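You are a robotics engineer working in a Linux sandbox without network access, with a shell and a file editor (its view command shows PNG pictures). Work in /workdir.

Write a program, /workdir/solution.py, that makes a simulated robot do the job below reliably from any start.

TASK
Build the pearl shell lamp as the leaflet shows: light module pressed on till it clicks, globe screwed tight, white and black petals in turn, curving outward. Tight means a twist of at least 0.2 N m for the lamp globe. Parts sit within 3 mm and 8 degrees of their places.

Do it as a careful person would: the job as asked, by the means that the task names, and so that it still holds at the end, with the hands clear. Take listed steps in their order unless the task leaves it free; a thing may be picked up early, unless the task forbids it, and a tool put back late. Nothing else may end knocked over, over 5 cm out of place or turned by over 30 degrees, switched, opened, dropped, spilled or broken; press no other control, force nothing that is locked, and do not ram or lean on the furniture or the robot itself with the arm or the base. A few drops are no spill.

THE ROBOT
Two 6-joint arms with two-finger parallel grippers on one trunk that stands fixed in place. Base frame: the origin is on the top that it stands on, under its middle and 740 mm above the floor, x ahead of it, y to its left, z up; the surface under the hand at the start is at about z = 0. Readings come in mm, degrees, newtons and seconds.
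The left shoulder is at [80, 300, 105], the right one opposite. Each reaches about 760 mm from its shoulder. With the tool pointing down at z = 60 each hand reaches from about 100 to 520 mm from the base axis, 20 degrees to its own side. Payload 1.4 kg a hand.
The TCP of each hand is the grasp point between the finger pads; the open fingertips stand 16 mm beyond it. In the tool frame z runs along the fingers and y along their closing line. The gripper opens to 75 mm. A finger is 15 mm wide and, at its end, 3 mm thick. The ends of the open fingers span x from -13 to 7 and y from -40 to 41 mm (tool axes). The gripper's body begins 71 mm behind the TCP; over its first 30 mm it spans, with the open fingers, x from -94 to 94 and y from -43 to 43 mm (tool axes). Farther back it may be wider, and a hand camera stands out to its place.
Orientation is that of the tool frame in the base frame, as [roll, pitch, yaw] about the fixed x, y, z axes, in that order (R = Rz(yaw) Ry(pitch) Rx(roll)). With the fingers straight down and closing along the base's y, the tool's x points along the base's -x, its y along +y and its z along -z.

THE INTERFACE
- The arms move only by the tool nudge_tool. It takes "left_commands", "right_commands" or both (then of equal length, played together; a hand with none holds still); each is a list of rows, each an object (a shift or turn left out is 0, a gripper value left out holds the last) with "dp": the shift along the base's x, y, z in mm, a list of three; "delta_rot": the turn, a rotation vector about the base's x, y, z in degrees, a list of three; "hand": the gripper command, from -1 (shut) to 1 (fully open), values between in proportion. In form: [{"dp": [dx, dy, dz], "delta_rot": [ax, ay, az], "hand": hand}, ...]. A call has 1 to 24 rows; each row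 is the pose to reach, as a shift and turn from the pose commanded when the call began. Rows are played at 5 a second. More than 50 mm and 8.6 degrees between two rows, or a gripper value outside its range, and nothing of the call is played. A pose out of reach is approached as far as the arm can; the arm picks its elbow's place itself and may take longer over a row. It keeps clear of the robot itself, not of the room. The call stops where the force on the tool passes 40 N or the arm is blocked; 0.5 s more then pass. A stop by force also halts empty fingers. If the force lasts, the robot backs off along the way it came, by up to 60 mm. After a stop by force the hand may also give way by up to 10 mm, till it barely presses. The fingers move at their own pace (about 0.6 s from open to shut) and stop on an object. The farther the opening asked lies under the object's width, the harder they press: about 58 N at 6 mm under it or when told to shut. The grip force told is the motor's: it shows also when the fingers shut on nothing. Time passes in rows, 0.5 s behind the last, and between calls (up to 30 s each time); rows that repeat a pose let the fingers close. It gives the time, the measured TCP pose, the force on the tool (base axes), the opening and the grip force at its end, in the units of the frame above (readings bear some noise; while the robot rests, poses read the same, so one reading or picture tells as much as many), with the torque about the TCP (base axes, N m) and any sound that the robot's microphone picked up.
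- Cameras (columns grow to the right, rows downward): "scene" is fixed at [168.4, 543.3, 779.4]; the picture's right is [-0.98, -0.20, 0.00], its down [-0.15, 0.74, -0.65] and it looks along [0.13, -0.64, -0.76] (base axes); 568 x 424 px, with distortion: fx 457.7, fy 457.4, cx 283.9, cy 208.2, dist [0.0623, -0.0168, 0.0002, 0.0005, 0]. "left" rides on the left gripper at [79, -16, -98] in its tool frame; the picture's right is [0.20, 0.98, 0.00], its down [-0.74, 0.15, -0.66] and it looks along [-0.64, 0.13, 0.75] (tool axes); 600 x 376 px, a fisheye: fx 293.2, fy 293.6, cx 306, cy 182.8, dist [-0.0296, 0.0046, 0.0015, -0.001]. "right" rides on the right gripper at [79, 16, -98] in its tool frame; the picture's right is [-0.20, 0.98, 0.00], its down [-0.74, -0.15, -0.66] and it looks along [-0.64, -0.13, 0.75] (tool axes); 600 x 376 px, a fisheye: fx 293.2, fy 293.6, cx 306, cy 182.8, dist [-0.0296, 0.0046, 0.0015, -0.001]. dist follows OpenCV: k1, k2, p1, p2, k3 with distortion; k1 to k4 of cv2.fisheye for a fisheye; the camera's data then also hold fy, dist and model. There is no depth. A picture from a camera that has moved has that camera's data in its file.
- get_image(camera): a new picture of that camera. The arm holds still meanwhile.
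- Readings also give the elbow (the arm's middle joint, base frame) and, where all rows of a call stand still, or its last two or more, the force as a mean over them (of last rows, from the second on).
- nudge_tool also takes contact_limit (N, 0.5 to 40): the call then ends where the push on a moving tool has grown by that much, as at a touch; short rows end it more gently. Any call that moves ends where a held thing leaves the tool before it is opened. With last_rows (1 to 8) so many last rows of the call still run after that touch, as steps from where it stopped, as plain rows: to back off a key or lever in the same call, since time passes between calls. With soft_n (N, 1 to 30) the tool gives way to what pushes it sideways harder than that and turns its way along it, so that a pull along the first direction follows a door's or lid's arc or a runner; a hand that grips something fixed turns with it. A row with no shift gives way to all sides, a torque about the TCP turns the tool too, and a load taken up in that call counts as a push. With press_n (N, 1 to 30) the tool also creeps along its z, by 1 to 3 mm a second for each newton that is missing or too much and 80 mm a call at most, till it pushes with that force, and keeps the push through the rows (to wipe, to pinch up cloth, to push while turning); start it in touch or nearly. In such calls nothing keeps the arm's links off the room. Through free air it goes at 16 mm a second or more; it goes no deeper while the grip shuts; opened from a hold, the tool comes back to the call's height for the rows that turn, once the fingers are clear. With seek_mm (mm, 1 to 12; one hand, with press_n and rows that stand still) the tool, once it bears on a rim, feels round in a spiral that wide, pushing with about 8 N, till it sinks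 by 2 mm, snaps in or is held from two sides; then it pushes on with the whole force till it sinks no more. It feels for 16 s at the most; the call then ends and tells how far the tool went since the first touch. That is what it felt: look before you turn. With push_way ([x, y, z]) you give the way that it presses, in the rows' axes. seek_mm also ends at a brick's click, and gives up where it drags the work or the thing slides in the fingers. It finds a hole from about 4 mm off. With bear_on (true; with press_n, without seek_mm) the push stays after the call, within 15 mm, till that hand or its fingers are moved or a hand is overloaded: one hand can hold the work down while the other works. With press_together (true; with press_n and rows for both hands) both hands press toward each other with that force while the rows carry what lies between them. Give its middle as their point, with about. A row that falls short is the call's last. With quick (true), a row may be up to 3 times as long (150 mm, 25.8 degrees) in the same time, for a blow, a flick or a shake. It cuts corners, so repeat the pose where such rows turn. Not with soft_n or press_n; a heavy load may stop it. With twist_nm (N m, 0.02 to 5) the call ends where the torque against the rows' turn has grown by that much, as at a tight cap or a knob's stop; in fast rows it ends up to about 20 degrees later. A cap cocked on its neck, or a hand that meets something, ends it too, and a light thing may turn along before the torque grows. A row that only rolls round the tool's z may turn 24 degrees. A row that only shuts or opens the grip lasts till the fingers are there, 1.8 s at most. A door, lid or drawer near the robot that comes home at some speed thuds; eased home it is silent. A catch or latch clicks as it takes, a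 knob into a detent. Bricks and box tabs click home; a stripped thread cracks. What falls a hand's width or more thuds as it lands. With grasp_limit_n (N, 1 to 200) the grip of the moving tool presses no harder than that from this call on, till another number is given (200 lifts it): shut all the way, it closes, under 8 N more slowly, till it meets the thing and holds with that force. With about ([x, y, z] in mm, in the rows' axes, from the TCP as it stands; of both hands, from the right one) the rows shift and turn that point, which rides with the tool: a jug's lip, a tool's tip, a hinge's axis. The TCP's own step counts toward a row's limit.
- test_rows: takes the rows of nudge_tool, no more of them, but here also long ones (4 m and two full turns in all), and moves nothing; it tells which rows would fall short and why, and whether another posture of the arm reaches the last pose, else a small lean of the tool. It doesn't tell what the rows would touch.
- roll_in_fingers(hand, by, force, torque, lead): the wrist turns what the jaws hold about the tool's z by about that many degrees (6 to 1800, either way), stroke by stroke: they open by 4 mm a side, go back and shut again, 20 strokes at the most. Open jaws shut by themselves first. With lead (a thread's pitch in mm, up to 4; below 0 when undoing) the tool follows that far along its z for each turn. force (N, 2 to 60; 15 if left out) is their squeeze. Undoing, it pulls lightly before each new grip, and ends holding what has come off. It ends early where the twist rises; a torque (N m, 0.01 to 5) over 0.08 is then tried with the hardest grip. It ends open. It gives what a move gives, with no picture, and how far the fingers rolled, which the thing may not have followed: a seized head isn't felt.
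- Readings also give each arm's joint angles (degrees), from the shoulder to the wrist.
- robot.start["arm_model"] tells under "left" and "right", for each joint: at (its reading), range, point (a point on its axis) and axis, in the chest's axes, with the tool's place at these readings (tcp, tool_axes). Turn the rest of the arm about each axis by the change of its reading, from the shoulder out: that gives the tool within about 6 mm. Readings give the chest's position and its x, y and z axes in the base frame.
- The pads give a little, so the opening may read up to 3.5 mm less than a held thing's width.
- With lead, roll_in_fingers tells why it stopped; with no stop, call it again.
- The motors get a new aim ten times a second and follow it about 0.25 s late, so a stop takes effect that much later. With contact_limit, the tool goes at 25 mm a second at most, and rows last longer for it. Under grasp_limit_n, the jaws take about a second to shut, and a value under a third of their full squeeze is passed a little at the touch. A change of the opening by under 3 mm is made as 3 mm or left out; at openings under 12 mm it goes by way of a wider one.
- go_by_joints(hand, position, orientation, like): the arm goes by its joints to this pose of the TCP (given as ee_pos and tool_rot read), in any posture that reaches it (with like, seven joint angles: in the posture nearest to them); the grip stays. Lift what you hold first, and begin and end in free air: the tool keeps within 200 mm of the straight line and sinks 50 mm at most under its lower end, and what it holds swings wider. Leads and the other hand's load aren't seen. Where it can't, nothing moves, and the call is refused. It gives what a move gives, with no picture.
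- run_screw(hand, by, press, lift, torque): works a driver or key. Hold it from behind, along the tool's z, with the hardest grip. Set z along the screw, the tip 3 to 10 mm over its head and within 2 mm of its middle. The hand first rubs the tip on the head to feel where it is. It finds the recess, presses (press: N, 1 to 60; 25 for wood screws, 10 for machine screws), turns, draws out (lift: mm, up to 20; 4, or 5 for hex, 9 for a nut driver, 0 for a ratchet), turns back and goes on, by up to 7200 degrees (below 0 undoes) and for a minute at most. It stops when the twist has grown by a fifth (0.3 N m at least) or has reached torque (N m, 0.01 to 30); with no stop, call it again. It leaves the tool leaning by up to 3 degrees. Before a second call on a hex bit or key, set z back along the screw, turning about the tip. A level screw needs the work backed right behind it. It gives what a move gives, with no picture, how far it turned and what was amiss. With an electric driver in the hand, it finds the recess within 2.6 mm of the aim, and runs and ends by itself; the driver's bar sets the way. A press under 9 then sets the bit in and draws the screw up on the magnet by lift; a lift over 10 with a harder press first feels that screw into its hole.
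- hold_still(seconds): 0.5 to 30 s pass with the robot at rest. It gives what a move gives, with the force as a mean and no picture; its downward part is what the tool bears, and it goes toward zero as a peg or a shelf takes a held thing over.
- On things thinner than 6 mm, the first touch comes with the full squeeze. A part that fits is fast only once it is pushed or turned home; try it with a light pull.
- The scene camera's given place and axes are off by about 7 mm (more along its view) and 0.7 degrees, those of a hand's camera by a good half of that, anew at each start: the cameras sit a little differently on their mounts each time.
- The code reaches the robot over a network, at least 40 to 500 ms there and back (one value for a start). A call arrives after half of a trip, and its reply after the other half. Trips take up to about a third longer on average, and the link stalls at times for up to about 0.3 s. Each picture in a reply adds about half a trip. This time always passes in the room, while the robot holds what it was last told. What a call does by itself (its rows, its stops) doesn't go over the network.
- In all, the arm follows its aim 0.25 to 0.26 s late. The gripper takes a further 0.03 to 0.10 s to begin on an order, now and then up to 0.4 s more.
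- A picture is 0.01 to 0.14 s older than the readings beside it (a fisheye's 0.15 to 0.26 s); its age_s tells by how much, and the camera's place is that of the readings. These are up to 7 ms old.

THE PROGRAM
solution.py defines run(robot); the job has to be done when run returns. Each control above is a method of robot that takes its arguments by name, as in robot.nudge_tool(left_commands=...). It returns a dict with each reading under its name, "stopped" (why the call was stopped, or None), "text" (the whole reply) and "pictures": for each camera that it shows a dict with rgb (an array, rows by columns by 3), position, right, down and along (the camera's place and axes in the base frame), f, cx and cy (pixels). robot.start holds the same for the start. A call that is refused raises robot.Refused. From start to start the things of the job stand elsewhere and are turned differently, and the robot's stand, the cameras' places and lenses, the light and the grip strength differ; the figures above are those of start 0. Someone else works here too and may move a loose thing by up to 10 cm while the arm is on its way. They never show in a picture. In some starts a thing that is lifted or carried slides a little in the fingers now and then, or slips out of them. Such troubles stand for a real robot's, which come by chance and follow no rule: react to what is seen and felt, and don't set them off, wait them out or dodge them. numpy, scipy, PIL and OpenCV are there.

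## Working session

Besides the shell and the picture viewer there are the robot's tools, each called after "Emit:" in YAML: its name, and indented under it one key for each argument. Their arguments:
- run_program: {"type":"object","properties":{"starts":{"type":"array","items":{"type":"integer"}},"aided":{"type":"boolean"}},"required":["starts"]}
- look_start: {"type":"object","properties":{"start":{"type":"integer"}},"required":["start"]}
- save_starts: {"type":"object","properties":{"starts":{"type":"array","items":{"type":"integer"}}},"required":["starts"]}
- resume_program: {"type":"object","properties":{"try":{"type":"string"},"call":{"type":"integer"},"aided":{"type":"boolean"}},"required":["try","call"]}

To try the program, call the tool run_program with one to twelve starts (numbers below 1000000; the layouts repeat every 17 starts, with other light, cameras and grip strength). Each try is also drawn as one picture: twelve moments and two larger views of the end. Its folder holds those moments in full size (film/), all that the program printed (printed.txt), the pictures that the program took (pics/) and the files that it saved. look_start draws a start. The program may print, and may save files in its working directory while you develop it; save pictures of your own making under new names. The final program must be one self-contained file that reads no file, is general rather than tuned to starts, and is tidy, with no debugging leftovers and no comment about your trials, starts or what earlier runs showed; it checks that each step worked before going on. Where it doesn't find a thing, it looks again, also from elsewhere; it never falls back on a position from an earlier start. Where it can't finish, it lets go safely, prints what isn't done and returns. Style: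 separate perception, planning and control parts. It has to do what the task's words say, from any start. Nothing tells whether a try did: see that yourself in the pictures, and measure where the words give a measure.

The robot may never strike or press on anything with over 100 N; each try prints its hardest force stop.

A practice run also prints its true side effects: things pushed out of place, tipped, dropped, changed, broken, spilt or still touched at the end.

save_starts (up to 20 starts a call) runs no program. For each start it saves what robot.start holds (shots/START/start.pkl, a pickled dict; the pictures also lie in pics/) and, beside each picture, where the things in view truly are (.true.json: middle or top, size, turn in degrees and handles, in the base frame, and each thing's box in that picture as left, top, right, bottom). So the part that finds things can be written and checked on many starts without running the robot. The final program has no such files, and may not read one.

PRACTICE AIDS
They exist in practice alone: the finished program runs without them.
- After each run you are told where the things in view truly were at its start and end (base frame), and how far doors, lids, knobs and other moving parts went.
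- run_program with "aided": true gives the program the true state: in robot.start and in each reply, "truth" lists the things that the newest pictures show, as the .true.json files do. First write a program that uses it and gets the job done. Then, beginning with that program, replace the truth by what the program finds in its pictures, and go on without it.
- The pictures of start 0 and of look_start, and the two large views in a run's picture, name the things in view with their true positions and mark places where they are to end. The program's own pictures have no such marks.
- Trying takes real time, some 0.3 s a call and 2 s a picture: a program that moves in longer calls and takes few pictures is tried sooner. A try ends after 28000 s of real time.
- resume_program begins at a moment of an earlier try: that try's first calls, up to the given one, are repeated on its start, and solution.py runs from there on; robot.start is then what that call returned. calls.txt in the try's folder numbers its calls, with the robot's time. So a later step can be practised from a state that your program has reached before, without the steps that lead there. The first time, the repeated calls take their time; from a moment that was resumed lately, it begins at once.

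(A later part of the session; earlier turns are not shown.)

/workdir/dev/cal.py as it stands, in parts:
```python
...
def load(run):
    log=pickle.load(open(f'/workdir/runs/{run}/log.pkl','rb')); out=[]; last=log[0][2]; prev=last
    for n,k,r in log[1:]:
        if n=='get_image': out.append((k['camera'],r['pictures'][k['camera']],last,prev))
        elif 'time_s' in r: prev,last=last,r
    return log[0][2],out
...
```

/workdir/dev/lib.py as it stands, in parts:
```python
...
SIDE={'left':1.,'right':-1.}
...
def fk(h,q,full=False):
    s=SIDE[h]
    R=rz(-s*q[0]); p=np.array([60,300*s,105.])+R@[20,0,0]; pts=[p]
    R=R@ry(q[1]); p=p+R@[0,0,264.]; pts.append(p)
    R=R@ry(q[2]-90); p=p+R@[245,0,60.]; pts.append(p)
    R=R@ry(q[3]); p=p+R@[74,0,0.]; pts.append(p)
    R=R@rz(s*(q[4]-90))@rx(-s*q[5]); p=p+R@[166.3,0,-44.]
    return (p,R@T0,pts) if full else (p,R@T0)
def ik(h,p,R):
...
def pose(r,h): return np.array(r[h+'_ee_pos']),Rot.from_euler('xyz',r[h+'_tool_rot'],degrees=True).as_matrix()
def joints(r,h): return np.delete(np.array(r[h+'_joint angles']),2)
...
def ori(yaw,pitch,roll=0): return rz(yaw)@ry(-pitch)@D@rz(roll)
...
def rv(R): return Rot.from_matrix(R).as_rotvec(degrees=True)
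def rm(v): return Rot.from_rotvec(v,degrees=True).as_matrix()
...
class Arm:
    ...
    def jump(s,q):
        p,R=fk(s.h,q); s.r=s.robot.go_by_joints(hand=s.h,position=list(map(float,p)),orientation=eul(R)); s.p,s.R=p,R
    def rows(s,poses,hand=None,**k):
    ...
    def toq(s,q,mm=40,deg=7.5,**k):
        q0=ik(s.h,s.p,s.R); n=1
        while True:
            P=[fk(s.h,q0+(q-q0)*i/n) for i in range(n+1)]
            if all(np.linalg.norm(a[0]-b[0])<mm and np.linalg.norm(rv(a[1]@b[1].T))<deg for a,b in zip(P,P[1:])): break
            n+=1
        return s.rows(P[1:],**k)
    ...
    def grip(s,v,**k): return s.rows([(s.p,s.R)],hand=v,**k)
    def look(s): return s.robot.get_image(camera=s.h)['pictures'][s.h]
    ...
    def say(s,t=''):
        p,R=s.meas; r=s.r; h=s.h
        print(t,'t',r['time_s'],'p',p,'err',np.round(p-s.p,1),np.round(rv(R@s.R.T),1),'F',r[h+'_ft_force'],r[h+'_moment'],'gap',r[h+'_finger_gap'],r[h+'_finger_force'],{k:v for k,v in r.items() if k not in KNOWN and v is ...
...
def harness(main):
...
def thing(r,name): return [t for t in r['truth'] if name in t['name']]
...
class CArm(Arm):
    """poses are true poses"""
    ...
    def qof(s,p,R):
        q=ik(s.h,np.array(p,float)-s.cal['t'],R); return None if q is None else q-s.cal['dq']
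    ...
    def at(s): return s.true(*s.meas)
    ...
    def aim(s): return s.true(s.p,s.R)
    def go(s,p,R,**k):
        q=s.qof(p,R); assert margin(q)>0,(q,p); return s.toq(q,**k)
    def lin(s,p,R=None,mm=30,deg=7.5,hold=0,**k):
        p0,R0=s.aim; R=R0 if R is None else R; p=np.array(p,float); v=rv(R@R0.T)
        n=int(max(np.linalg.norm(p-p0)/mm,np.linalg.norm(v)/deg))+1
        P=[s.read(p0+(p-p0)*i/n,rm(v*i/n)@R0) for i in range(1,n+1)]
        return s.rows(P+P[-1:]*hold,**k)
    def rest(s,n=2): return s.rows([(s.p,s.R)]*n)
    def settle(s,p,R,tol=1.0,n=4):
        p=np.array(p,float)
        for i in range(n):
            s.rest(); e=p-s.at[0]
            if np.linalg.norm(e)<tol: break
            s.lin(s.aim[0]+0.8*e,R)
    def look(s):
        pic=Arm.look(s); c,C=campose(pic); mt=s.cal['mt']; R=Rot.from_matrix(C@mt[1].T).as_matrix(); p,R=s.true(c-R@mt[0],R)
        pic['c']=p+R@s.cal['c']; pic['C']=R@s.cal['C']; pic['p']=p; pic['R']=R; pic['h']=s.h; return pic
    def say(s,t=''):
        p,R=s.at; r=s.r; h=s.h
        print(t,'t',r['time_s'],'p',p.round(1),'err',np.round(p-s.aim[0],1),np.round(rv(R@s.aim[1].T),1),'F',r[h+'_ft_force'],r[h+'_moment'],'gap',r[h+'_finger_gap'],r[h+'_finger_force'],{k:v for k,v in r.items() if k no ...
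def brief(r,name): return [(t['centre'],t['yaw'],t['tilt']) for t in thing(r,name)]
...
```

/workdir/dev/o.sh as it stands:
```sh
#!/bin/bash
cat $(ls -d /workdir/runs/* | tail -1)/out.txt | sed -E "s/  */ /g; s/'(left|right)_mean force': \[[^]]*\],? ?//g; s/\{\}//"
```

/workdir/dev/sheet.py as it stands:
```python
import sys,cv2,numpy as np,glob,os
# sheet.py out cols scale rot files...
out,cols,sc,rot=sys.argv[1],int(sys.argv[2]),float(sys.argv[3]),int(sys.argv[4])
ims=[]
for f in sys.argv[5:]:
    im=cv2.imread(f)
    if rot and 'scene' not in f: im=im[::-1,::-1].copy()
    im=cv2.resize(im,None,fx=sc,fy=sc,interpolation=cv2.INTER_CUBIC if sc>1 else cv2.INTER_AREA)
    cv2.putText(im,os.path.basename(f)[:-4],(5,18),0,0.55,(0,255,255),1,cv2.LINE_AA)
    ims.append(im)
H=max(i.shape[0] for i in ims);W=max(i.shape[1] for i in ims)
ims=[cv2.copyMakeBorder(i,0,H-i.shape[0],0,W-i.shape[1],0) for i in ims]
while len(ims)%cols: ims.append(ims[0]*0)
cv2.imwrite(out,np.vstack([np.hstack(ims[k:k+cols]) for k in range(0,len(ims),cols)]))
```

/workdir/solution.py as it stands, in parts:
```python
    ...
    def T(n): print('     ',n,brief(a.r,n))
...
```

View /workdir/view/a.png

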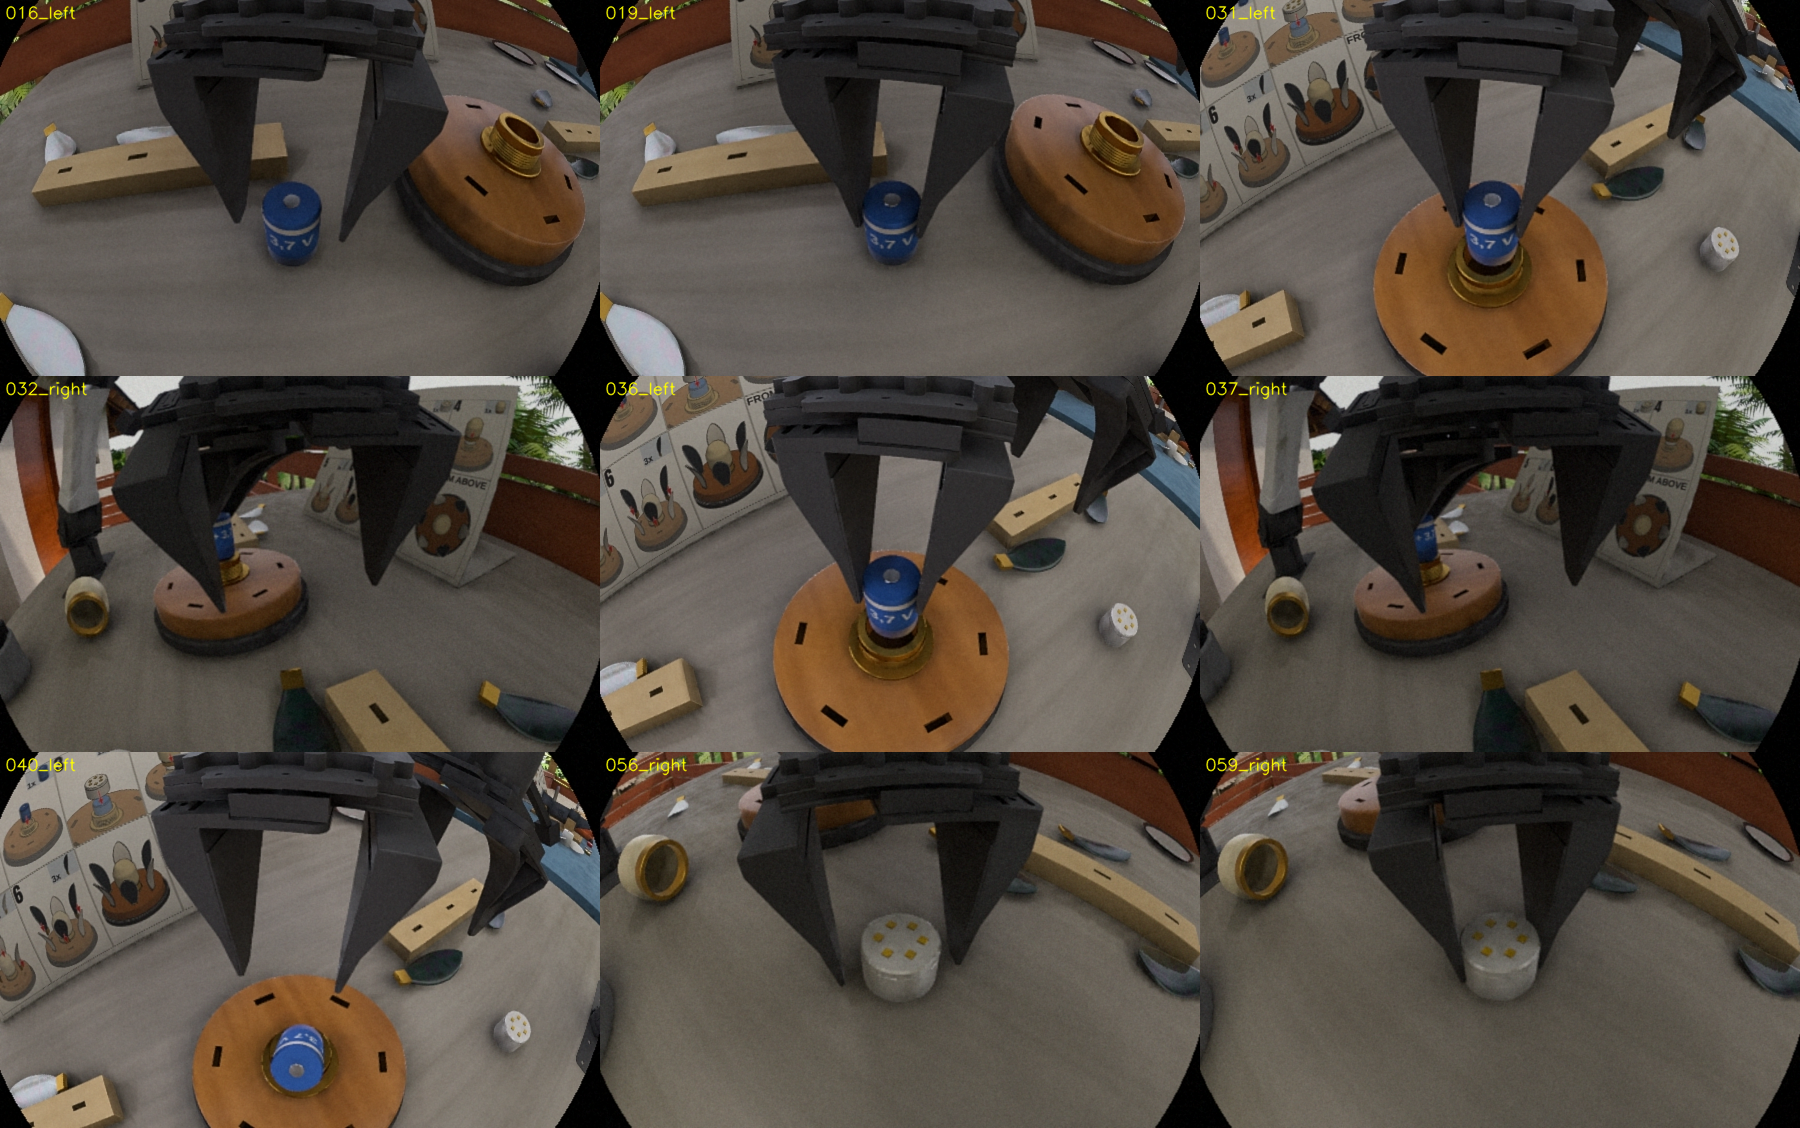

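```bash
cd /workdir/dev; cat > stiff.py <<'E'
from lib import *
import sys
np.set_printoptions(precision=3,suppress=True,linewidth=200)
def jac(h,q):
    p,R=fk(h,q); J=np.zeros((6,6))
    for i in range(6):
        d=np.zeros(6); d[i]=1e-3; p2,R2=fk(h,q+d); J[:3,i]=(p2-p)/np.radians(1e-3)/1000; J[3:,i]=rv(R2@R.T)/1e-3
    return J
def qest(h,r):
    q=joints(r,h); p,R=pose(r,h); p0,R0=fk(h,q); J=jac(h,q)*np.r_[[17.453]*3,[1]*3][:,None]
    A=np.vstack([J,np.eye(6)]); b=np.r_[p-p0,rv(R@R0.T),np.zeros(6)]
    return q+np.linalg.lstsq(A,b,rcond=None)[0]
def series(run):
    log=pickle.load(open(f'/workdir/runs/{run}/log.pkl','rb')); cmd={h:pose(log[0][2],h) for h in SIDE}; out={h:[] for h in SIDE}
    for n,k,r in log[1:]:
        if n=='go_by_joints': cmd[k['hand']]=(np.array(k['position']),Rot.from_euler('xyz',k['orientation'],degrees=True).as_matrix())
        if n!='nudge_tool': continue
        for h in SIDE:
            if h+'_commands' in k:
                w=k[h+'_commands'][-1]; p,R=cmd[h]; cmd[h]=(p+w['dp'],rm(w['delta_rot'])@R)
                q=qest(h,r); qc=ik(h,*cmd[h]); W=np.r_[r[h+'_ft_force'],r[h+'_moment']]
                if qc is not None: out[h].append((q,qc-q,jac(h,q).T@W,np.linalg.norm(w['dp'])+np.linalg.norm(w['delta_rot'])==0))
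    return out
if __name__=='__main__':
  for run in sys.argv[1:]:
    o=series(run)
    for h in SIDE:
        if len(o[h])<20: continue
        for still in (False,True):
            S=[x for x in o[h] if x[3]==still]
            if len(S)<10: continue
            E=np.array([x[1] for x in S]); T=np.array([x[2] for x in S]); print(run,h,still,len(S))
            for j in range(6):
                A=np.c_[np.radians(E[:,j]),np.ones(len(E))]; c=np.linalg.lstsq(A,T[:,j],rcond=None)[0]
                print('  j',j,'k,b',c,'res',np.std(A@c-T[:,j]).round(3),'e pct',np.percentile(E[:,j],[3,25,50,75,97]))
E
python3 stiff.py 009_start30 009_start49; cat ../runs/009_start30/solution.py
```

```text
009_start30 left False 47
  j 0 k,b [-46.532  -0.14 ] res 0.402 e pct [-0.274 -0.127 -0.022  0.101  0.318]
  j 1 k,b [51.634  0.136] res 0.403 e pct [-0.398 -0.217 -0.076  0.053  0.431]
  j 2 k,b [-59.153   0.224] res 1.383 e pct [-0.485 -0.119  0.124  0.315  0.635]
  j 3 k,b [51.238  0.233] res 0.768 e pct [-1.183 -0.687 -0.414  0.496  0.97 ]
  j 4 k,b [-0.303  0.004] res 0.133 e pct [-1.629 -0.824  0.148  0.768  1.526]
  j 5 k,b [-2.149  0.007] res 0.144 e pct [-1.949 -1.4    0.515  1.581  2.158]
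009_start30 left True 45
  j 0 k,b [-35.93   -0.114] res 0.383 e pct [-0.286 -0.1   -0.03   0.108  0.352]
  j 1 k,b [1.532 0.006] res 0.459 e pct [-0.39  -0.276 -0.064  0.03   0.322]
  j 2 k,b [36.325 -0.148] res 1.308 e pct [-0.514 -0.111  0.112  0.254  0.696]
  j 3 k,b [34.462  0.026] res 0.889 e pct [-0.731 -0.489 -0.223  0.165  0.574]
  j 4 k,b [-3.066 -0.007] res 0.142 e pct [-0.674 -0.377  0.129  0.41   0.726]
  j 5 k,b [-4.097  0.013] res 0.131 e pct [-0.719 -0.4    0.128  0.444  0.751]
009_start30 right False 50
  j 0 k,b [-22.78    0.106] res 0.437 e pct [-0.259 -0.116  0.003  0.093  0.205]
  j 1 k,b [39.387  0.075] res 0.553 e pct [-0.593 -0.304 -0.047  0.273  0.669]
  j 2 k,b [-70.535  -0.066] res 1.47 e pct [-1.071 -0.298  0.02   0.323  0.653]
  j 3 k,b [45.852  0.018] res 1.023 e pct [-1.572 -0.682  0.229  0.554  1.295]
  j 4 k,b [-1.01  -0.016] res 0.118 e pct [-1.501 -0.665 -0.172  0.613  1.231]
  j 5 k,b [-0.934  0.035] res 0.174 e pct [-1.987 -1.567 -0.589  1.576  1.878]
009_start30 right True 45
  j 0 k,b [18.104  0.106] res 0.462 e pct [-0.258 -0.081  0.021  0.094  0.212]
  j 1 k,b [28.709  0.035] res 0.566 e pct [-0.431 -0.206 -0.044  0.219  0.572]
  j 2 k,b [-38.869  -0.194] res 1.546 e pct [-0.792 -0.307 -0.013  0.166  0.572]
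  j 3 k,b [49.061 -0.143] res 1.106 e pct [-0.754 -0.386  0.088  0.361  0.778]
  j 4 k,b [-3.627 -0.012] res 0.136 e pct [-0.736 -0.471 -0.218  0.407  0.64 ]
  j 5 k,b [-1.697  0.034] res 0.176 e pct [-0.728 -0.512 -0.14   0.457  0.692]
009_start49 left False 46
  j 0 k,b [-32.531  -0.179] res 0.465 e pct [-0.286 -0.111 -0.005  0.095  0.253]
  j 1 k,b [64.136  0.241] res 0.533 e pct [-0.557 -0.332 -0.179  0.125  0.612]
  j 2 k,b [-94.362   0.073] res 1.55 e pct [-0.749 -0.239  0.104  0.308  0.616]
  j 3 k,b [65.758  0.066] res 0.917 e pct [-1.48  -0.739 -0.183  0.649  1.308]
  j 4 k,b [-1.077 -0.026] res 0.159 e pct [-1.871 -0.899  0.423  0.892  1.587]
  j 5 k,b [-1.291  0.039] res 0.186 e pct [-1.995 -1.566 -0.126  1.704  2.013]
009_start49 left True 45
  j 0 k,b [ 7.977 -0.12 ] res 0.409 e pct [-0.236 -0.107 -0.018  0.069  0.222]
  j 1 k,b [31.474  0.204] res 0.547 e pct [-0.52  -0.242 -0.112  0.091  0.425]
  j 2 k,b [-37.255  -0.008] res 1.516 e pct [-0.521 -0.246  0.034  0.229  0.42 ]
  j 3 k,b [78.724 -0.011] res 0.978 e pct [-0.861 -0.503 -0.063  0.381  0.83 ]
  j 4 k,b [-6.031 -0.008] res 0.137 e pct [-0.832 -0.609  0.295  0.481  0.795]
  j 5 k,b [-3.438  0.028] res 0.175 e pct [-0.64  -0.472  0.154  0.477  0.758]
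009_start49 right False 49
  j 0 k,b [-39.218  -0.026] res 0.41 e pct [-0.451 -0.187 -0.097  0.121  0.309]
  j 1 k,b [49.707  0.181] res 0.469 e pct [-0.627 -0.219  0.012  0.186  0.668]
  j 2 k,b [-107.105    0.478] res 1.253 e pct [-0.883 -0.2    0.045  0.356  0.818]
  j 3 k,b [26.687  0.282] res 0.937 e pct [-1.975 -0.733  0.253  0.627  1.476]
  j 4 k,b [-1.655 -0.007] res 0.1 e pct [-1.686 -0.846 -0.359  0.815  1.613]
  j 5 k,b [-1.119  0.027] res 0.154 e pct [-2.215 -1.553 -0.833  1.525  2.127]
009_start49 right True 45
  j 0 k,b [-31.745   0.006] res 0.448 e pct [-0.582 -0.152 -0.068  0.122  0.247]
  j 1 k,b [32.892  0.244] res 0.479 e pct [-0.541 -0.252  0.016  0.161  0.311]
  j 2 k,b [-47.59    0.421] res 1.285 e pct [-0.567 -0.128  0.024  0.381  0.823]
  j 3 k,b [24.043  0.231] res 0.893 e pct [-1.031 -0.359 -0.053  0.287  0.835]
  j 4 k,b [-2.896 -0.011] res 0.13 e pct [-0.844 -0.552 -0.32   0.461  0.685]
  j 5 k,b [-3.324  0.014] res 0.133 e pct [-0.763 -0.46  -0.177  0.428  0.8  ]
import sys; sys.path.insert(0,'/workdir/dev')
from lib import *
def main(robot):
    B=np.array(thing(robot.start,'base')[0]['centre'])+[0,0,12]
    rng=np.random.default_rng(2)
    for h in ('left','right'):
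        a=Arm(robot,h); s=SIDE[h]; home=a.q.copy(); a.jump(home+[0,-10,0,0,0,0])
        mc,mC=mount(robot.start,h); pic=robot.start['pictures'][h]
        n=0
        while n<45:
            p=B+[rng.uniform(-150,150),rng.uniform(-100,200)*s,rng.uniform(60,200)]
            R=rm([rng.normal(0,30),rng.normal(-10,25),0])@rz(-s*40+rng.uniform(-120,120))@D
            q=ik(h,p,R)
            if margin(q)<3: continue
            c=p+R@mc; C=R@mC
            pts=B+60*np.array([[np.cos(t),np.sin(t),0] for t in np.arange(12)*np.pi/6])
            uv=proj_c(pic,(pts-c)@C); d=c-B
            if uv[:,1].min()<12 or uv[:,1].max()>160 or np.abs(uv[:,0]-300).max()>240 or d[2]<0.62*np.linalg.norm(d) or np.linalg.norm(d)>290: continue
            q0=ik(h,a.p,a.R); ok=True
            for t in np.linspace(0,1,12):
                pp,RR,J=fk(h,q0+(q-q0)*t,True)
                box=pp+np.array([[x,y,z] for x in(-94,94) for y in(-70,70) for z in (-71,-130)]+[[0,40,16],[0,-40,16]])@RR.T
                if box[:,2].min()<80 or box[:,0].max()>560 or (box[:,1]*s).min()<-170 or box[:,0].min()<70: ok=False
            if not ok: continue
            n+=1
            a.toq(q); a.rows([(a.p,a.R)]*2); a.look()
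        a.toq(home)
run=harness(main)
```

```bash
cd /workdir; cat >> dev/lib.py <<'E'
KP=np.array([80,80,80,40,10,10.])
def jac(h,q):
    p,R=fk(h,q); J=np.zeros((6,6))
    for i in range(6):
        d=np.zeros(6); d[i]=1e-3; p2,R2=fk(h,q+d); J[:3,i]=(p2-p)/np.radians(1e-3)/1000; J[3:,i]=rv(R2@R.T)/1e-3
    return J
def qest(h,r):
    q=joints(r,h); p,R=pose(r,h); p0,R0=fk(h,q); J=jac(h,q)*np.r_[[17.453]*3,[1]*3][:,None]
    A=np.vstack([J,np.eye(6)]); b=np.r_[p-p0,rv(R@R0.T),np.zeros(6)]
    return q+np.linalg.lstsq(A,b,rcond=None)[0]
def qrows(a,Q,**k): return a.rows([fk(a.h,q) for q in Q],**k)
def dither(a,q,amp=1.0,n=10):
    A=np.array([.35,.5,.6,1.0,1.6,1.6])*amp
    qrows(a,[q+A*(-1)**i*(1-i/n) for i in range(n)]+[q,q])
def push(a,F,at=None,q=None,n=4,**k):
    """command = present joints + deflection that gives force F at point at"""
    q=qest(a.h,a.r) if q is None else q; p=a.at[0]; W=np.r_[F,np.cross((at-p)/1000,F) if at is not None else np.zeros(3)]
    q1=q+np.degrees(jac(a.h,q).T@W/KP); q0=ik(a.h,a.p,a.R)
    return qrows(a,[q0+(q1-q0)*(i+1)/n for i in range(n)]+[q1]*2,**k)
E
cat > solution.py <<'E'
import sys; sys.path.insert(0,'/workdir/dev')
from lib import *
def main(robot):
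    a=CArm(robot,'left'); b=CArm(robot,'right'); B=np.array([305,54,0.]); Z=np.array([0,0,1.])
    def T(n): print('     ',n,brief(a.r,n))
    def C(n): return np.array(thing(a.r,n)[0]['centre'])
    b.go([330,-170,110],ori(70,15))
    c=np.array([284,215,0.]); R=ori(-20,0)
    a.go(c+90*Z,R,hand=0.3); a.settle(c+70*Z,R); a.lin(a.aim[0]-34*Z); a.rest(); a.say('at batt')
    a.grip(-1,grasp_limit_n=200); a.say('grip'); T('battery')
    a.lin(a.aim[0]+85*Z); R=ori(-45,0); a.go(B+120*Z,R)
    rng=np.random.default_rng(0)
    for mode in (0,1,2):
        for i in range(5):
            p=B+112*Z+rng.uniform(-5,5,3); q=a.qof(p,R)
            if mode==0: a.toq(q); a.rest(3)
            else: a.toq(q); dither(a,q,mode*0.8)
            print(mode,a.at[0]-p,qest('left',a.r)-q,C('battery')-a.at[0])
    off=C('battery')-a.at[0]
    for d in ([3,0,0],[0,-2,0],[-1.2,0,0],[0,0,0]):
        p=B+85*Z-off+d; q=a.qof(p,R); a.toq(q); dither(a,q); a.say('above'); T('battery'); a.look()
        a.lin(p-8*Z,mm=1.5,hold=2); a.say('down'); T('battery')
        push(a,-6*Z,a.at[0]+off-20*Z); a.say('push'); T('battery'); a.look()
        if C('battery')[2]<79: break
        a.lin(p+5*Z,R)
    for i in range(4): push(a,-6*Z); a.say('push'); T('battery')
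    a.toq(qest('left',a.r)); a.grip(0.2); a.say('open'); T('battery'); a.lin(a.aim[0]+35*Z); T('battery'); a.look(); b.look()
    a.go([330,230,130],ori(-80,10))
    a,b=b,a
    c=np.array([199,-139,0.]); R=ori(50,0)
    a.go(c+90*Z,R,hand=0.5); a.settle(c+50*Z,R); a.lin(a.aim[0]-27*Z); a.rest(); a.say('at mod'); a.look()
    a.grip(-1,grasp_limit_n=200); a.say('grip'); T('module'); a.look()
    a.lin(a.aim[0]+100*Z); R=ori(55,0,90); a.go(B+120*Z,R); a.rest(); a.say('above'); T('module'); a.look(); b.look()
run=harness(main)
E
python3 -c "
import sys; sys.path.insert(0,'dev')
from lib import *
print(ik('right',np.array([305,54,120.]),ori(55,0,90)),ik('right',np.array([305,54,120.]),ori(55,0,-90)),ik('right',np.array([330,-170,110.]),ori(70,15)))"
```

```text
[49.47452779 38.72308351 53.75914074 87.51777575 90.         84.47452779] [ 61.14552283  38.88198525  53.49395076  87.62406399  90.
 -83.85447717] [ 25.63764756   2.93187083 104.00026322  62.22335132  79.57404685
 -43.37000827]
```

Emit:
run_program:
  starts: [30]
  aided: true

```text
start 30: the program ran to its end; ended at 57 s after 34 calls; force stops 0; side effects: lamp battery is still touched; picture: runs/014_start30/film.png
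truly, at the start (base frame, mm): lamp base middle [305.0, 54.0, 31.0], turned 174.0 degrees; lamp battery middle [284.0, 215.0, 20.0], turned 153.0 degrees; white shell petal middle [224.0, 383.0, 10.0], turned -22.0 degrees; white shell petal middle [424.0, 452.0, 10.0], turned -48.0 degrees; white shell petal middle [402.0, 309.0, 10.0], turned 171.0 degrees; black shell petal middle [461.0, -212.0, 10.0], turned 29.0 degrees; black shell petal middle [319.0, -314.0, 10.0], turned -163.0 degrees; black shell petal middle [317.0, -126.0, 10.0], turned -12.0 degrees; light module middle [199.0, -139.0, 12.0], turned 4.0 degrees; lamp globe middle [127.0, 92.0, 29.0], turned 127.0 degrees; leaflet middle [632.0, 174.0, 133.0], turned -86.0 degrees; polished half shell middle [670.0, -350.0, 6.0], turned -90.0 degrees; polished half shell middle [610.0, -500.0, 6.0], turned -20.0 degrees
truly, at the end (base frame, mm): lamp base middle [305.0, 54.0, 31.0], turned 174.0 degrees; lamp battery middle [309.0, 51.0, 91.0], turned 127.0 degrees; white shell petal middle [224.0, 383.0, 10.0], turned -22.0 degrees; white shell petal middle [424.0, 452.0, 10.0], turned -48.0 degrees; white shell petal middle [402.0, 309.0, 10.0], turned 171.0 degrees; black shell petal middle [461.0, -212.0, 10.0], turned 29.0 degrees; black shell petal middle [319.0, -314.0, 10.0], turned -163.0 degrees; black shell petal middle [317.0, -126.0, 10.0], turned -12.0 degrees; light module middle [199.0, -139.0, 12.0], turned 4.0 degrees; lamp globe middle [127.0, 92.0, 29.0], turned 127.0 degrees; leaflet middle [632.0, 174.0, 133.0], turned -86.0 degrees; polished half shell middle [670.0, -350.0, 6.0], turned -90.0 degrees; polished half shell middle [610.0, -500.0, 6.0], turned -20.0 degrees
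Traceback (most recent call last):
  File "/workdir/dev/lib.py", line 134, in run
    try: main(robot)
         ~~~~^^^^^^^
  File "solution.py", line 17, in main
    else: a.toq(q); dither(a,q,mode*0.8)
                    ~~~~~~^^^^^^^^^^^^^^
  File "/workdir/dev/lib.py", line 200, in dither
    qrows(a,[q+A*(-1)**i*(1-i/n) for i in range(n)]+[q,q])
    ~~~~~^^^^^^^^^^^^^^^^^^^^^^^^^^^^^^^^^^^^^^^^^^^^^^^^^
  File "/workdir/dev/lib.py", line 197, in qrows
    def qrows(a,Q,**k): return a.rows([fk(a.h,q) for q in Q],**k)
                               ~~~~~~^^^^^^^^^^^^^^^^^^^^^^^^^^^^
  File "/workdir/dev/lib.py", line 83, in rows
    s.r=s.robot.nudge_tool(**{s.h+'_commands':rows},**k)
        ~~~~~~~~~~~~~~~~~~^^^^^^^^^^^^^^^^^^^^^^^^^^^^^^
  File "/workdir/dev/lib.py", line 68, in g
    r=f(**k); s.log.append((n,k,r)); return r
Refused: row 2 steps farther than a row can; nothing moved
```

```bash
cd /workdir; dev/o.sh | cut -c1-260
```

```text
at batt t 13.8 p [282.8 217.2 36.4] err [-0. 0.1 1.1] [0.3 0.1 0.3] F [0.7, -0.6, 1.7] [0.08, 0.0, 0.07] gap 48.9 0.1 
grip t 15.2 p [282.6 217.5 36.3] err [-0.2 0.4 0.9] [ 0.2 -0.1 0.3] F [2.1, -1.3, 4.9] [0.11, 0.0, 0.0] gap 26.7 57.0 
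 battery [([284.0, 216.0, 20.0], 152.0, 0)]
0 [-1.41 -1.94 2.41] [ 0.36 0.05 -0.63 0.51 0.04 0.4 ] [ 1.04 -2.76 -17.81]
0 [-0.47 -2.94 -1.94] [ 0.39 0.33 -0.03 -0.38 0.05 0.3 ] [ 2.31 -3.2 -18.19]
0 [-1.01 -2.36 0.45] [ 0.33 0.06 -0.22 -0.02 0.04 0.7 ] [ 0.94 -3.94 -17.89]
0 [-2.64 -1.77 1.69] [ 0.44 -0.14 -0.18 0.3 0.03 0.78] [ 1.29 -3.39 -17.72]
0 [-0.36 -2.18 0.08] [ 0.32 -0.07 0.01 -0.34 0.06 -0.03] [ 2.78 -3.16 -17.38]
1 [-0.3 -1.09 -0.79] [ 0.22 0.15 -0.03 -0.1 0.15 0.18] [ 1.55 -3.54 -17.62]
1 [-0.19 -0.1 -0.54] [ 0.08 0.13 -0.04 0.06 0.13 0.15] [ 1.19 -3.13 -17.75]
1 [-0.27 0.44 -1.02] [ 0.04 0.07 0.17 -0.03 0.13 0.01] [ 2.03 -3.15 -18.46]
1 [ 0.62 -0.67 0.57] [ 0.07 0.2 -0.42 0.19 0.15 -0. ] [ 2.23 -3.17 -17.55]
1 [ 0.47 -0.69 -0.18] [ 0.07 0.01 -0.01 -0.18 0.13 0.15] [ 1.72 -3.17 -17.32]
Traceback (most recent call last):
 File "/workdir/dev/lib.py", line 134, in run
 try: main(robot)
 ~~~~^^^^^^^
 File "solution.py", line 17, in main
 else: a.toq(q); dither(a,q,mode*0.8)
 ~~~~~~^^^^^^^^^^^^^^
 File "/workdir/dev/lib.py", line 200, in dither
 qrows(a,[q+A*(-1)**i*(1-i/n) for i in range(n)]+[q,q])
 ~~~~~^^^^^^^^^^^^^^^^^^^^^^^^^^^^^^^^^^^^^^^^^^^^^^^^^
 File "/workdir/dev/lib.py", line 197, in qrows
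 def qrows(a,Q,**k): return a.rows([fk(a.h,q) for q in Q],**k)
 ~~~~~~^^^^^^^^^^^^^^^^^^^^^^^^^^^^
 File "/workdir/dev/lib.py", line 83, in rows
 s.r=s.robot.nudge_tool(**{s.h+'_commands':rows},**k)
 ~~~~~~~~~~~~~~~~~~^^^^^^^^^^^^^^^^^^^^^^^^^^^^^^
 File "/workdir/dev/lib.py", line 68, in g
 r=f(**k); s.log.append((n,k,r)); return r
Refused: row 2 steps farther than a row can; nothing moved
```

```bash
cd /workdir; sed -i 's/for mode in (0,1,2):/for mode in (1,):/; s/ori(55,0,90)/ori(55,5,90)/' solution.py; sed -i 's/def dither(a,q,amp=1.0,n=10)/def dither(a,q,amp=0.8,n=10)/' dev/lib.py
```

```text
(no output)
```

Emit:
run_program:
  starts: [30]
  aided: true

```text
start 30: the program ran to its end; ended at 104 s after 63 calls; force stops 0; side effects: lamp led is still touched; picture: runs/015_start30/film.png
truly, at the start (base frame, mm): lamp base middle [305.0, 54.0, 31.0], turned 174.0 degrees; lamp battery middle [284.0, 215.0, 20.0], turned 153.0 degrees; white shell petal middle [224.0, 383.0, 10.0], turned -22.0 degrees; white shell petal middle [424.0, 452.0, 10.0], turned -48.0 degrees; white shell petal middle [402.0, 309.0, 10.0], turned 171.0 degrees; black shell petal middle [461.0, -212.0, 10.0], turned 29.0 degrees; black shell petal middle [319.0, -314.0, 10.0], turned -163.0 degrees; black shell petal middle [317.0, -126.0, 10.0], turned -12.0 degrees; light module middle [199.0, -139.0, 12.0], turned 4.0 degrees; lamp globe middle [127.0, 92.0, 29.0], turned 127.0 degrees; leaflet middle [632.0, 174.0, 133.0], turned -86.0 degrees; polished half shell middle [670.0, -350.0, 6.0], turned -90.0 degrees; polished half shell middle [610.0, -500.0, 6.0], turned -20.0 degrees
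truly, at the end (base frame, mm): lamp base middle [305.0, 54.0, 31.0], turned 174.0 degrees; lamp battery middle [304.0, 54.0, 60.0], turned 124.0 degrees; white shell petal middle [224.0, 383.0, 10.0], turned -22.0 degrees; white shell petal middle [424.0, 452.0, 10.0], turned -48.0 degrees; white shell petal middle [402.0, 309.0, 10.0], turned 171.0 degrees; black shell petal middle [461.0, -212.0, 10.0], turned 29.0 degrees; black shell petal middle [319.0, -314.0, 10.0], turned -163.0 degrees; black shell petal middle [317.0, -126.0, 10.0], turned -12.0 degrees; light module middle [303.0, 52.0, 112.0], turned -80.0 degrees; lamp globe middle [127.0, 92.0, 29.0], turned 127.0 degrees; leaflet middle [632.0, 174.0, 133.0], turned -86.0 degrees
```

```bash
cd /workdir; dev/o.sh | cut -c1-260
```

```text
at batt t 13.7 p [283.2 216.6 37.2] err [ 0.3 -0.8 1.7] [0.4 0. 0.3] F [-0.2, 0.3, 1.7] [0.06, 0.06, 0.07] gap 48.9 0.1 
grip t 15.5 p [282.2 216.7 36.1] err [-0.7 -0.7 0.6] [0.4 0. 0.1] F [-2.3, 1.0, 1.0] [0.03, -0.03, 0.08] gap 26.7 56.8 
 battery [([284.0, 216.0, 20.0], 152.0, 0)]
1 [ 0.55 -0.29 -0.37] [ 0.05 0.11 -0.09 -0.05 0.2 0.13] [ 2.08 -4.41 -21.04]
1 [ 0.03 0.43 -0.88] [ 0.01 0.08 0.12 -0.03 0.14 0.06] [ 1.81 -3.56 -21.25]
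1 [ 0.19 -0.1 -0.31] [ 0.03 0.03 0.03 -0.08 0.13 0.2 ] [ 1.75 -4.19 -21.13]
1 [-0.36 0.06 -0.27] [ 0.11 -0.08 0.17 -0.1 0.22 0.22] [ 2.01 -3.22 -20.76]
1 [ 0.43 0.29 -0.84] [-0.02 -0.05 0.26 -0.27 0.14 0.05] [ 1.99 -3.62 -21.45]
above t 46.3 p [306.3 55.7 106.9] err [ 0.3 -1.9 0.5] [ 0. -0.2 0.1] F [-5.1, 4.6, -3.5] [0.0, -0.02, 0.01] gap 26.4 55.9 
 battery [([309.0, 52.0, 86.0], 124.0, 1)]
down t 49.4 p [304.8 58.1 102.2] err [-1.2 0.4 3.7] [ 0.3 -0. 0.1] F [3.1, -3.8, 8.2] [0.02, -0.09, 0.01] gap 26.4 55.5 
 battery [([307.0, 55.0, 82.0], 124.0, 1)]
push t 51.6 p [304.1 58.6 100.2] err [ 0.9 -2.3 9.4] [-1. -1.1 -0.1] F [1.3, -2.8, 20.5] [0.01, -0.35, -0.09] gap 26.4 54.9 
 battery [([306.0, 55.0, 82.0], 124.0, 1)]
above t 57.9 p [303.5 55.6 106.4] err [ 0.5 -0. -0. ] [ 0.2 -0.1 0.1] F [-3.3, 4.8, -2.6] [-0.01, 0.02, 0.0] gap 26.4 55.6 
 battery [([306.0, 52.0, 86.0], 124.0, 1)]
down t 61.1 p [302.8 56.7 100.4] err [-0.2 1.1 1.9] [0.4 0.1 0.1] F [-0.9, 1.1, 0.7] [0.03, 0.05, 0.0] gap 26.4 55.7 
 battery [([305.0, 53.0, 80.0], 124.0, 1)]
push t 63.2 p [301.8 57.9 88.9] err [ 0.5 -1.7 -0.2] [-0.5 -0.1 0.1] F [-3.1, 3.9, -1.3] [-0.06, 0.01, 0.02] gap 26.4 55.6 
 battery [([304.0, 54.0, 68.0], 124.0, 1)]
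push t 66.1 p [301.7 57.8 80.7] err [ 1.4 -2.7 2.8] [-1.2 -0.7 0.1] F [4.0, -4.5, 11.2] [-0.08, -0.08, -0.03] gap 26.4 56.0 
 battery [([304.0, 54.0, 60.0], 124.0, 2)]
push t 68.2 p [301.2 57.4 79. ] err [ 1.1 -3.1 9.2] [-1.3 -1. -0. ] F [0.3, -0.3, 19.3] [-0.26, -0.16, -0.03] gap 26.4 55.1 
 battery [([304.0, 54.0, 60.0], 124.0, 1)]
push t 70.4 p [300.1 58. 77.8] err [ 0.4 -2.1 9.8] [-1.2 -0.8 -0. ] F [3.0, -2.2, 22.6] [-0.21, -0.08, -0.01] gap 26.4 55.8 
 battery [([304.0, 54.0, 60.0], 124.0, 1)]
push t 72.6 p [299.7 58.3 77.5] err [ 1.2 -2.4 10.4] [-1.3 -1.1 -0.1] F [1.6, -1.1, 25.0] [-0.29, -0.12, -0.01] gap 26.4 55.7 
 battery [([304.0, 54.0, 60.0], 124.0, 1)]
open t 75.1 p [299.3 58.7 78.4] err [-0.4 0.4 1. ] [-0.2 -0.1 0.1] F [0.6, -0.6, 1.9] [0.03, 0.05, 0.0] gap 44.4 0.1 
 battery [([304.0, 54.0, 60.0], 124.0, 0)]
 battery [([304.0, 54.0, 60.0], 124.0, 0)]
at mod t 93.2 p [ 199.3 -139.8 22.1] err [-1.2 -0.5 1. ] [ 0.2 0.2 -0.3] F [0.4, 0.3, 1.7] [0.03, 0.07, -0.04] gap 56.1 0.1 
grip t 95.8 p [ 199.5 -140.4 21.4] err [-1. -1. 0.3] [-0. 0.4 -0.4] F [-3.3, -1.9, 0.6] [-0.02, 0.02, -0.07] gap 35.1 56.8 
 module [([200.0, -140.0, 12.0], 4.0, 0)]
above t 102.9 p [304. 51.2 121. ] err [-1. -2.8 1. ] [ 0.2 -0.3 0.7] F [-4.8, -5.3, -1.8] [0.01, -0.02, 0.05] gap 35.1 56.6 
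 module [([303.0, 52.0, 112.0], -80.0, 6)]
```

```bash
cd /workdir; tail -5 runs/015_start30/calls.txt | cut -c1-200; cat > solution.py <<'E'
import sys; sys.path.insert(0,'/workdir/dev')
from lib import *
def main(robot):
    b=CArm(robot,'left'); a=CArm(robot,'right'); B=np.array([304.5,54,0.]); Z=np.array([0,0,1.])
    def T(n): print('     ',n,brief(a.r,n))
    def C(n): return np.array(thing(a.r,n)[0]['centre'])
    a.say('start'); a.jump(a.q); a.say('synced')
    R=ori(55,0,90); off=0
    for i in range(3):
        q=a.qof(B+(110+i*.3)*Z+i*.3,R); a.toq(q); dither(a,q); off=off+(C('module')-a.at[0])/3
    print(off)
    for d in ([3,0,0],[0,-2,0],[-1.2,0,0],[0,0,0]):
        p=B+96*Z-off+d; q=a.qof(p,R); a.toq(q); dither(a,q); a.say('above'); T('module'); a.look()
        a.lin(p-9*Z,mm=1.5,hold=2); a.say('down'); T('module')
        push(a,-3*Z,a.at[0]+off-12*Z); a.say('push'); T('module'); a.look()
        if C('module')[2]<89: break
        a.lin(p+5*Z,R)
    for f in (3,3,6,9,12,15,18,22,26): 
        push(a,-f*Z); a.say(f); T('module')
        if 'click' in a.r['text'] or a.r['stopped']: print(a.r['text'][-300:]); break
    a.toq(qest('right',a.r)); a.grip(0.5); a.say('open'); T('module'); a.lin(a.aim[0]+25*Z,ori(55,10,90)); T('module'); a.look(); b.look()
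run=harness(main)
E
```

```text
59 98.1 s nudge_tool
60 101.5 s nudge_tool
61 102.9 s nudge_tool
62 103.4 s get_image
63 104.0 s get_image
```

Emit:
resume_program:
  try: "015_start30"
  call: 63
  aided: true

```text
start 30: the program ran to its end; ended at 182 s after 45 calls; force stops 1, the hardest at 44 N; side effects: none; picture: runs/016_start30/film.png
truly, at the start (base frame, mm): lamp base middle [305.0, 54.0, 31.0], turned 174.0 degrees; lamp battery middle [284.0, 215.0, 20.0], turned 153.0 degrees; white shell petal middle [224.0, 383.0, 10.0], turned -22.0 degrees; white shell petal middle [424.0, 452.0, 10.0], turned -48.0 degrees; white shell petal middle [402.0, 309.0, 10.0], turned 171.0 degrees; black shell petal middle [461.0, -212.0, 10.0], turned 29.0 degrees; black shell petal middle [319.0, -314.0, 10.0], turned -163.0 degrees; black shell petal middle [317.0, -126.0, 10.0], turned -12.0 degrees; light module middle [199.0, -139.0, 12.0], turned 4.0 degrees; lamp globe middle [127.0, 92.0, 29.0], turned 127.0 degrees; leaflet middle [632.0, 174.0, 133.0], turned -86.0 degrees; polished half shell middle [670.0, -350.0, 6.0], turned -90.0 degrees; polished half shell middle [610.0, -500.0, 6.0], turned -20.0 degrees
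truly, at the end (base frame, mm): lamp base middle [305.0, 54.0, 31.0], turned 174.0 degrees; white shell petal middle [224.0, 383.0, 10.0], turned -22.0 degrees; white shell petal middle [424.0, 452.0, 10.0], turned -48.0 degrees; white shell petal middle [402.0, 309.0, 10.0], turned 171.0 degrees; black shell petal middle [461.0, -212.0, 10.0], turned 29.0 degrees; black shell petal middle [319.0, -314.0, 10.0], turned -163.0 degrees; black shell petal middle [317.0, -126.0, 10.0], turned -12.0 degrees; light module middle [304.0, 54.0, 75.0], turned -56.0 degrees; lamp globe middle [127.0, 92.0, 29.0], turned 127.0 degrees; leaflet middle [632.0, 174.0, 133.0], turned -86.0 degrees
```

```bash
cd /workdir; dev/o.sh | cut -c1-260
```

```text
start t 104.0 p [303.9 50.9 121.5] err [0. 0. 0.] [0. 0. 0.] F [-4.2, -4.5, -2.6] [-0.02, -0.02, 0.06] gap 35.1 57.2 {'taken': ''}
synced t 105.3 p [304.1 51. 121.9] err [-0.1 -0.2 0.4] [-0.1 -0.1 0.1] F [1.5, 1.9, 0.6] [0.02, -0.03, 0.01] gap 35.1 56.5 
[-0.3 -0.67 -9.85]
above t 123.5 p [309. 53.9 104.6] err [ 1.2 -0.8 -1.2] [-0.3 0. -0.2] F [0.4, 0.3, -0.7] [-0.03, -0.02, -0.02] gap 35.1 57.2 
 module [([307.0, 54.0, 95.0], -81.0, 1)]
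down t 126.8 p [306. 53.5 100.6] err [-1.8 -1.1 3.7] [ 0.4 0.8 -0.4] F [3.8, 3.7, 10.4] [-0.07, 0.06, -0.03] gap 35.1 56.7 
 module [([306.0, 53.0, 92.0], -81.0, 1)]
push t 128.9 p [305.1 53.1 99.5] err [-1.2 2.6 8. ] [ 1.7 -0.3 -0.1] F [5.4, 0.7, 15.0] [-0.06, 0.1, 0.03] gap 35.1 57.3 
 module [([306.0, 53.0, 92.0], -81.0, 1)]
above t 135.1 p [304.8 52.3 105.4] err [-0. -0.4 -0.5] [-0. 0.1 -0.1] F [3.9, 5.5, 2.1] [0.0, -0.02, 0.0] gap 35.1 56.9 
 module [([304.0, 52.0, 95.0], -81.0, 1)]
down t 138.6 p [303.8 51.4 101. ] err [-1. -1.2 4.1] [ 0.1 0.2 -0.1] F [3.7, 3.9, 8.9] [-0.04, -0.06, 0.0] gap 35.1 56.7 
 module [([303.0, 51.0, 92.0], -81.0, 1)]
push t 140.7 p [303.7 50.9 99.8] err [-0.4 2.5 7.8] [ 1.4 -0.1 -0.1] F [0.0, 0.1, 12.3] [-0.02, -0.1, -0.07] gap 35.1 57.2 
 module [([303.0, 51.0, 92.0], -81.0, 1)]
above t 147.2 p [303.8 54.3 105.2] err [ 0.2 -0.3 -0.6] [-0.2 -0. -0.1] F [-3.8, -3.9, -3.3] [-0.03, -0.05, -0.02] gap 35.1 56.8 
 module [([303.0, 54.0, 95.0], -81.0, 1)]
down t 150.7 p [302.6 53.9 100.9] err [-1. -0.8 4.1] [-0.4 0.1 -0.1] F [3.3, 3.3, 9.2] [0.0, -0.07, -0.01] gap 35.1 56.6 
 module [([302.0, 53.0, 92.0], -81.0, 1)]
push t 152.8 p [303.1 53. 99.5] err [0.3 2. 7.6] [ 1.5 -0.3 -0.2] F [-1.2, -1.4, 10.1] [-0.01, -0.13, -0.01] gap 35.1 57.1 
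 module [([302.0, 53.0, 92.0], -81.0, 1)]
above t 159.1 p [305.2 55.4 106.1] err [0.4 0.7 0.3] [ 0. -0.2 -0.1] F [-5.9, -6.7, -3.5] [0.0, -0.05, -0.05] gap 35.1 56.5 
 module [([305.0, 55.0, 97.0], -81.0, 1)]
down t 162.2 p [303.8 54.3 100.5] err [-1. -0.3 3.6] [ 0.2 0.3 -0.1] F [4.6, 4.0, 10.0] [0.01, -0.1, -0.09] gap 35.1 56.7 
 module [([304.0, 54.0, 92.0], -81.0, 1)]
push t 164.4 p [303.6 54.2 99.6] err [-0.5 2.9 8.2] [ 1.7 -0.4 -0. ] F [3.4, 1.7, 14.1] [0.1, -0.18, 0.01] gap 35.1 56.8 
 module [([304.0, 54.0, 92.0], -81.0, 1)]
3 t 168.4 p [303.3 52.7 103.2] err [-2.3 -0.4 2.8] [ 0.3 0.5 -0. ] F [-3.6, -4.9, -1.4] [0.03, 0.04, 0.0] gap 35.1 56.6 
 module [([303.0, 52.0, 94.0], -81.0, 0)]
3 t 170.8 p [303. 52.2 100.5] err [-0.6 2.4 6.2] [ 1.1 -0.2 0.1] F [-4.1, -5.5, 5.2] [0.09, -0.09, 0.02] gap 35.1 57.5 
 module [([303.0, 52.0, 92.0], -81.0, 1)]
6 t 172.9 p [302.6 51.2 96.9] err [-1. 4.8 14. ] [ 2.9 0.1 -0.3] F [0.0, -1.0, 21.5] [0.04, -0.34, -0.03] gap 35.1 57.0 
 module [([303.0, 52.0, 92.0], -81.0, 1)]
9 t 175.1 p [301.7 51. 91.1] err [-1.7 8.8 20.4] [ 4.4 0.2 -0.4] F [3.1, -0.8, 32.3] [0.17, -0.47, -0.03] gap 35.1 56.9 
 module [([303.0, 52.0, 92.0], -81.0, 0)]
stopped: stopped in row 4 (right hand): the force on the tool passed its limit at 44 N (the readings are from after the stop); the commanded pose is now the measured one
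12 t 176.7 p [302.4 52.7 99. ] err [0. 0. 0.] [0. 0. 0.] F [-1.5, -5.7, 11.1] [0.09, -0.2, -0.04] gap 35.1 56.5 {'stopped': 'stopped in row 4 (right hand): the force on the tool passed its limit at 44 N (the readings are from after the stop); the commanded pos
 module [([303.0, 52.0, 92.0], -81.0, 0)]
st position: [0.1, -0.1, 105.3]
chest axes: [[1.0, 0.0, 0.0001], [0.0, 1.0, 0.0], [-0.0001, 0.0, 1.0]]
stops so far: 1, the hardest at 44 N
stopped in row 4 (right hand): the force on the tool passed its limit at 44 N (the readings are from after the stop); the commanded pose is now the measured one
open t 179.2 p [300.3 51.3 92.6] err [-2. -1.3 -6.4] [-1. 0.5 0.2] F [0.0, -0.2, 2.3] [-0.03, 0.01, -0.01] gap 56.1 0.0 {'stops so far': '1, the hardest at 44 N'}
 module [([305.0, 54.0, 75.0], -60.0, 0)]
 module [([304.0, 54.0, 75.0], -56.0, 0)]
```

```bash
cd /workdir/dev; cat > stiff2.py <<'E'
from stiff import *
for run,h in (('015_start30','left'),('016_start30','right')):
    o=series(run)[h]
    for q,e,t,_ in o:
        if abs(t[1])>3.5: print(e.round(2),t.round(2),(t/np.radians(e)).round(0))
E
python3 stiff2.py; cd ..; python3 dev/sheet.py view/a.png 3 1 1 $(ls runs/016_start30/pics/*.png | tail -6)
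```

```text
[-0.18  1.1   0.85 -0.37 -0.05 -0.09] [ 0.44 -6.89 -5.35 -0.18 -0.05 -0.03] [-139. -358. -360.   28.   52.   18.]
[-0.01  0.63  0.01  0.64  0.27 -0.05] [ 0.1  -3.87 -3.98 -1.05 -0.14  0.01] [  -445.   -352. -43065.    -93.    -29.    -11.]
[-0.12  1.14  0.8  -0.29  0.22 -0.06] [ 0.03 -6.54 -4.36  0.5  -0.21 -0.01] [ -12. -329. -312.  -98.  -55.   14.]
[-0.07  1.28  0.7  -0.49  0.25 -0.03] [-0.22 -7.57 -5.76  0.   -0.15 -0.01] [ 170. -339. -474.   -0.  -35.   14.]
[-0.07  1.4   0.74 -0.38  0.14 -0.02] [-0.13 -8.38 -5.86  0.46 -0.23 -0.  ] [ 108. -342. -455.  -70.  -93.    7.]
[ 0.03  0.32  0.3   0.03  0.11 -0.04] [-0.18 -3.57 -3.74 -0.99 -0.13  0.03] [ -379.  -631.  -704. -2197.   -72.   -41.]
[ 0.24  0.27  0.26 -0.78  0.82 -0.1 ] [-0.5  -4.17 -3.59 -1.14 -0.36  0.26] [-120. -895. -787.   84.  -25. -156.]
[ 0.    1.29 -0.43  0.61  0.91 -0.02] [-1.73 -6.02 -4.46 -0.81 -0.09  0.13] [-25789.   -267.    591.    -75.     -6.   -374.]
[ 0.11  0.38  0.26 -0.65  0.28 -0.03] [-0.38 -3.63 -3.36 -1.28 -0.24  0.24] [-193. -542. -734.  112.  -49. -388.]
[ 0.09  0.72  0.47 -0.08  0.86 -0.03] [-0.05 -5.04 -3.11 -0.03 -0.45  0.08] [ -31. -399. -377.   18.  -30. -171.]
[-0.08 -0.15  1.19 -1.38 -0.11 -0.19] [-0.41 -3.8  -3.3  -1.13 -0.24  0.21] [ 280. 1492. -159.   47.  130.  -65.]
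[0.13 0.98 0.04 0.32 0.7  0.  ] [ 0.09 -4.18 -2.18  0.4  -0.32 -0.06] [   37.  -245. -3145.    73.   -26.  -791.]
[ 0.06  0.2   0.44 -0.64  0.33 -0.08] [-0.78 -4.16 -3.83 -1.5  -0.18  0.35] [ -729. -1200.  -502.   135.   -31.  -244.]
[ 0.01  1.12 -0.08  0.48  0.79 -0.01] [-0.8  -5.95 -4.45 -1.01 -0.27  0.14] [-3921.  -305.  3197.  -119.   -19. -1375.]
[0.24 1.54 0.45 0.17 1.91 0.02] [-0.27 -8.95 -5.24  0.17 -0.57 -0.01] [ -65. -332. -672.   57.  -17.  -39.]
[ 0.23  2.05  0.98  0.16  2.98 -0.01] [ -1.32 -13.5   -8.38  -0.31  -0.72   0.04] [-330. -378. -490. -108.  -14. -269.]
[ 0.26  4.06  2.74 -0.54  3.94  0.08] [-0.86 -4.68 -1.75  1.19 -0.01 -0.22] [-192.  -66.  -37. -125.   -0. -146.]
[ 0.25  4.04  2.78 -0.57  4.02  0.13] [-0.92 -5.18 -2.56  0.63 -0.12 -0.13] [-212.  -74.  -53.  -63.   -2.  -58.]
```

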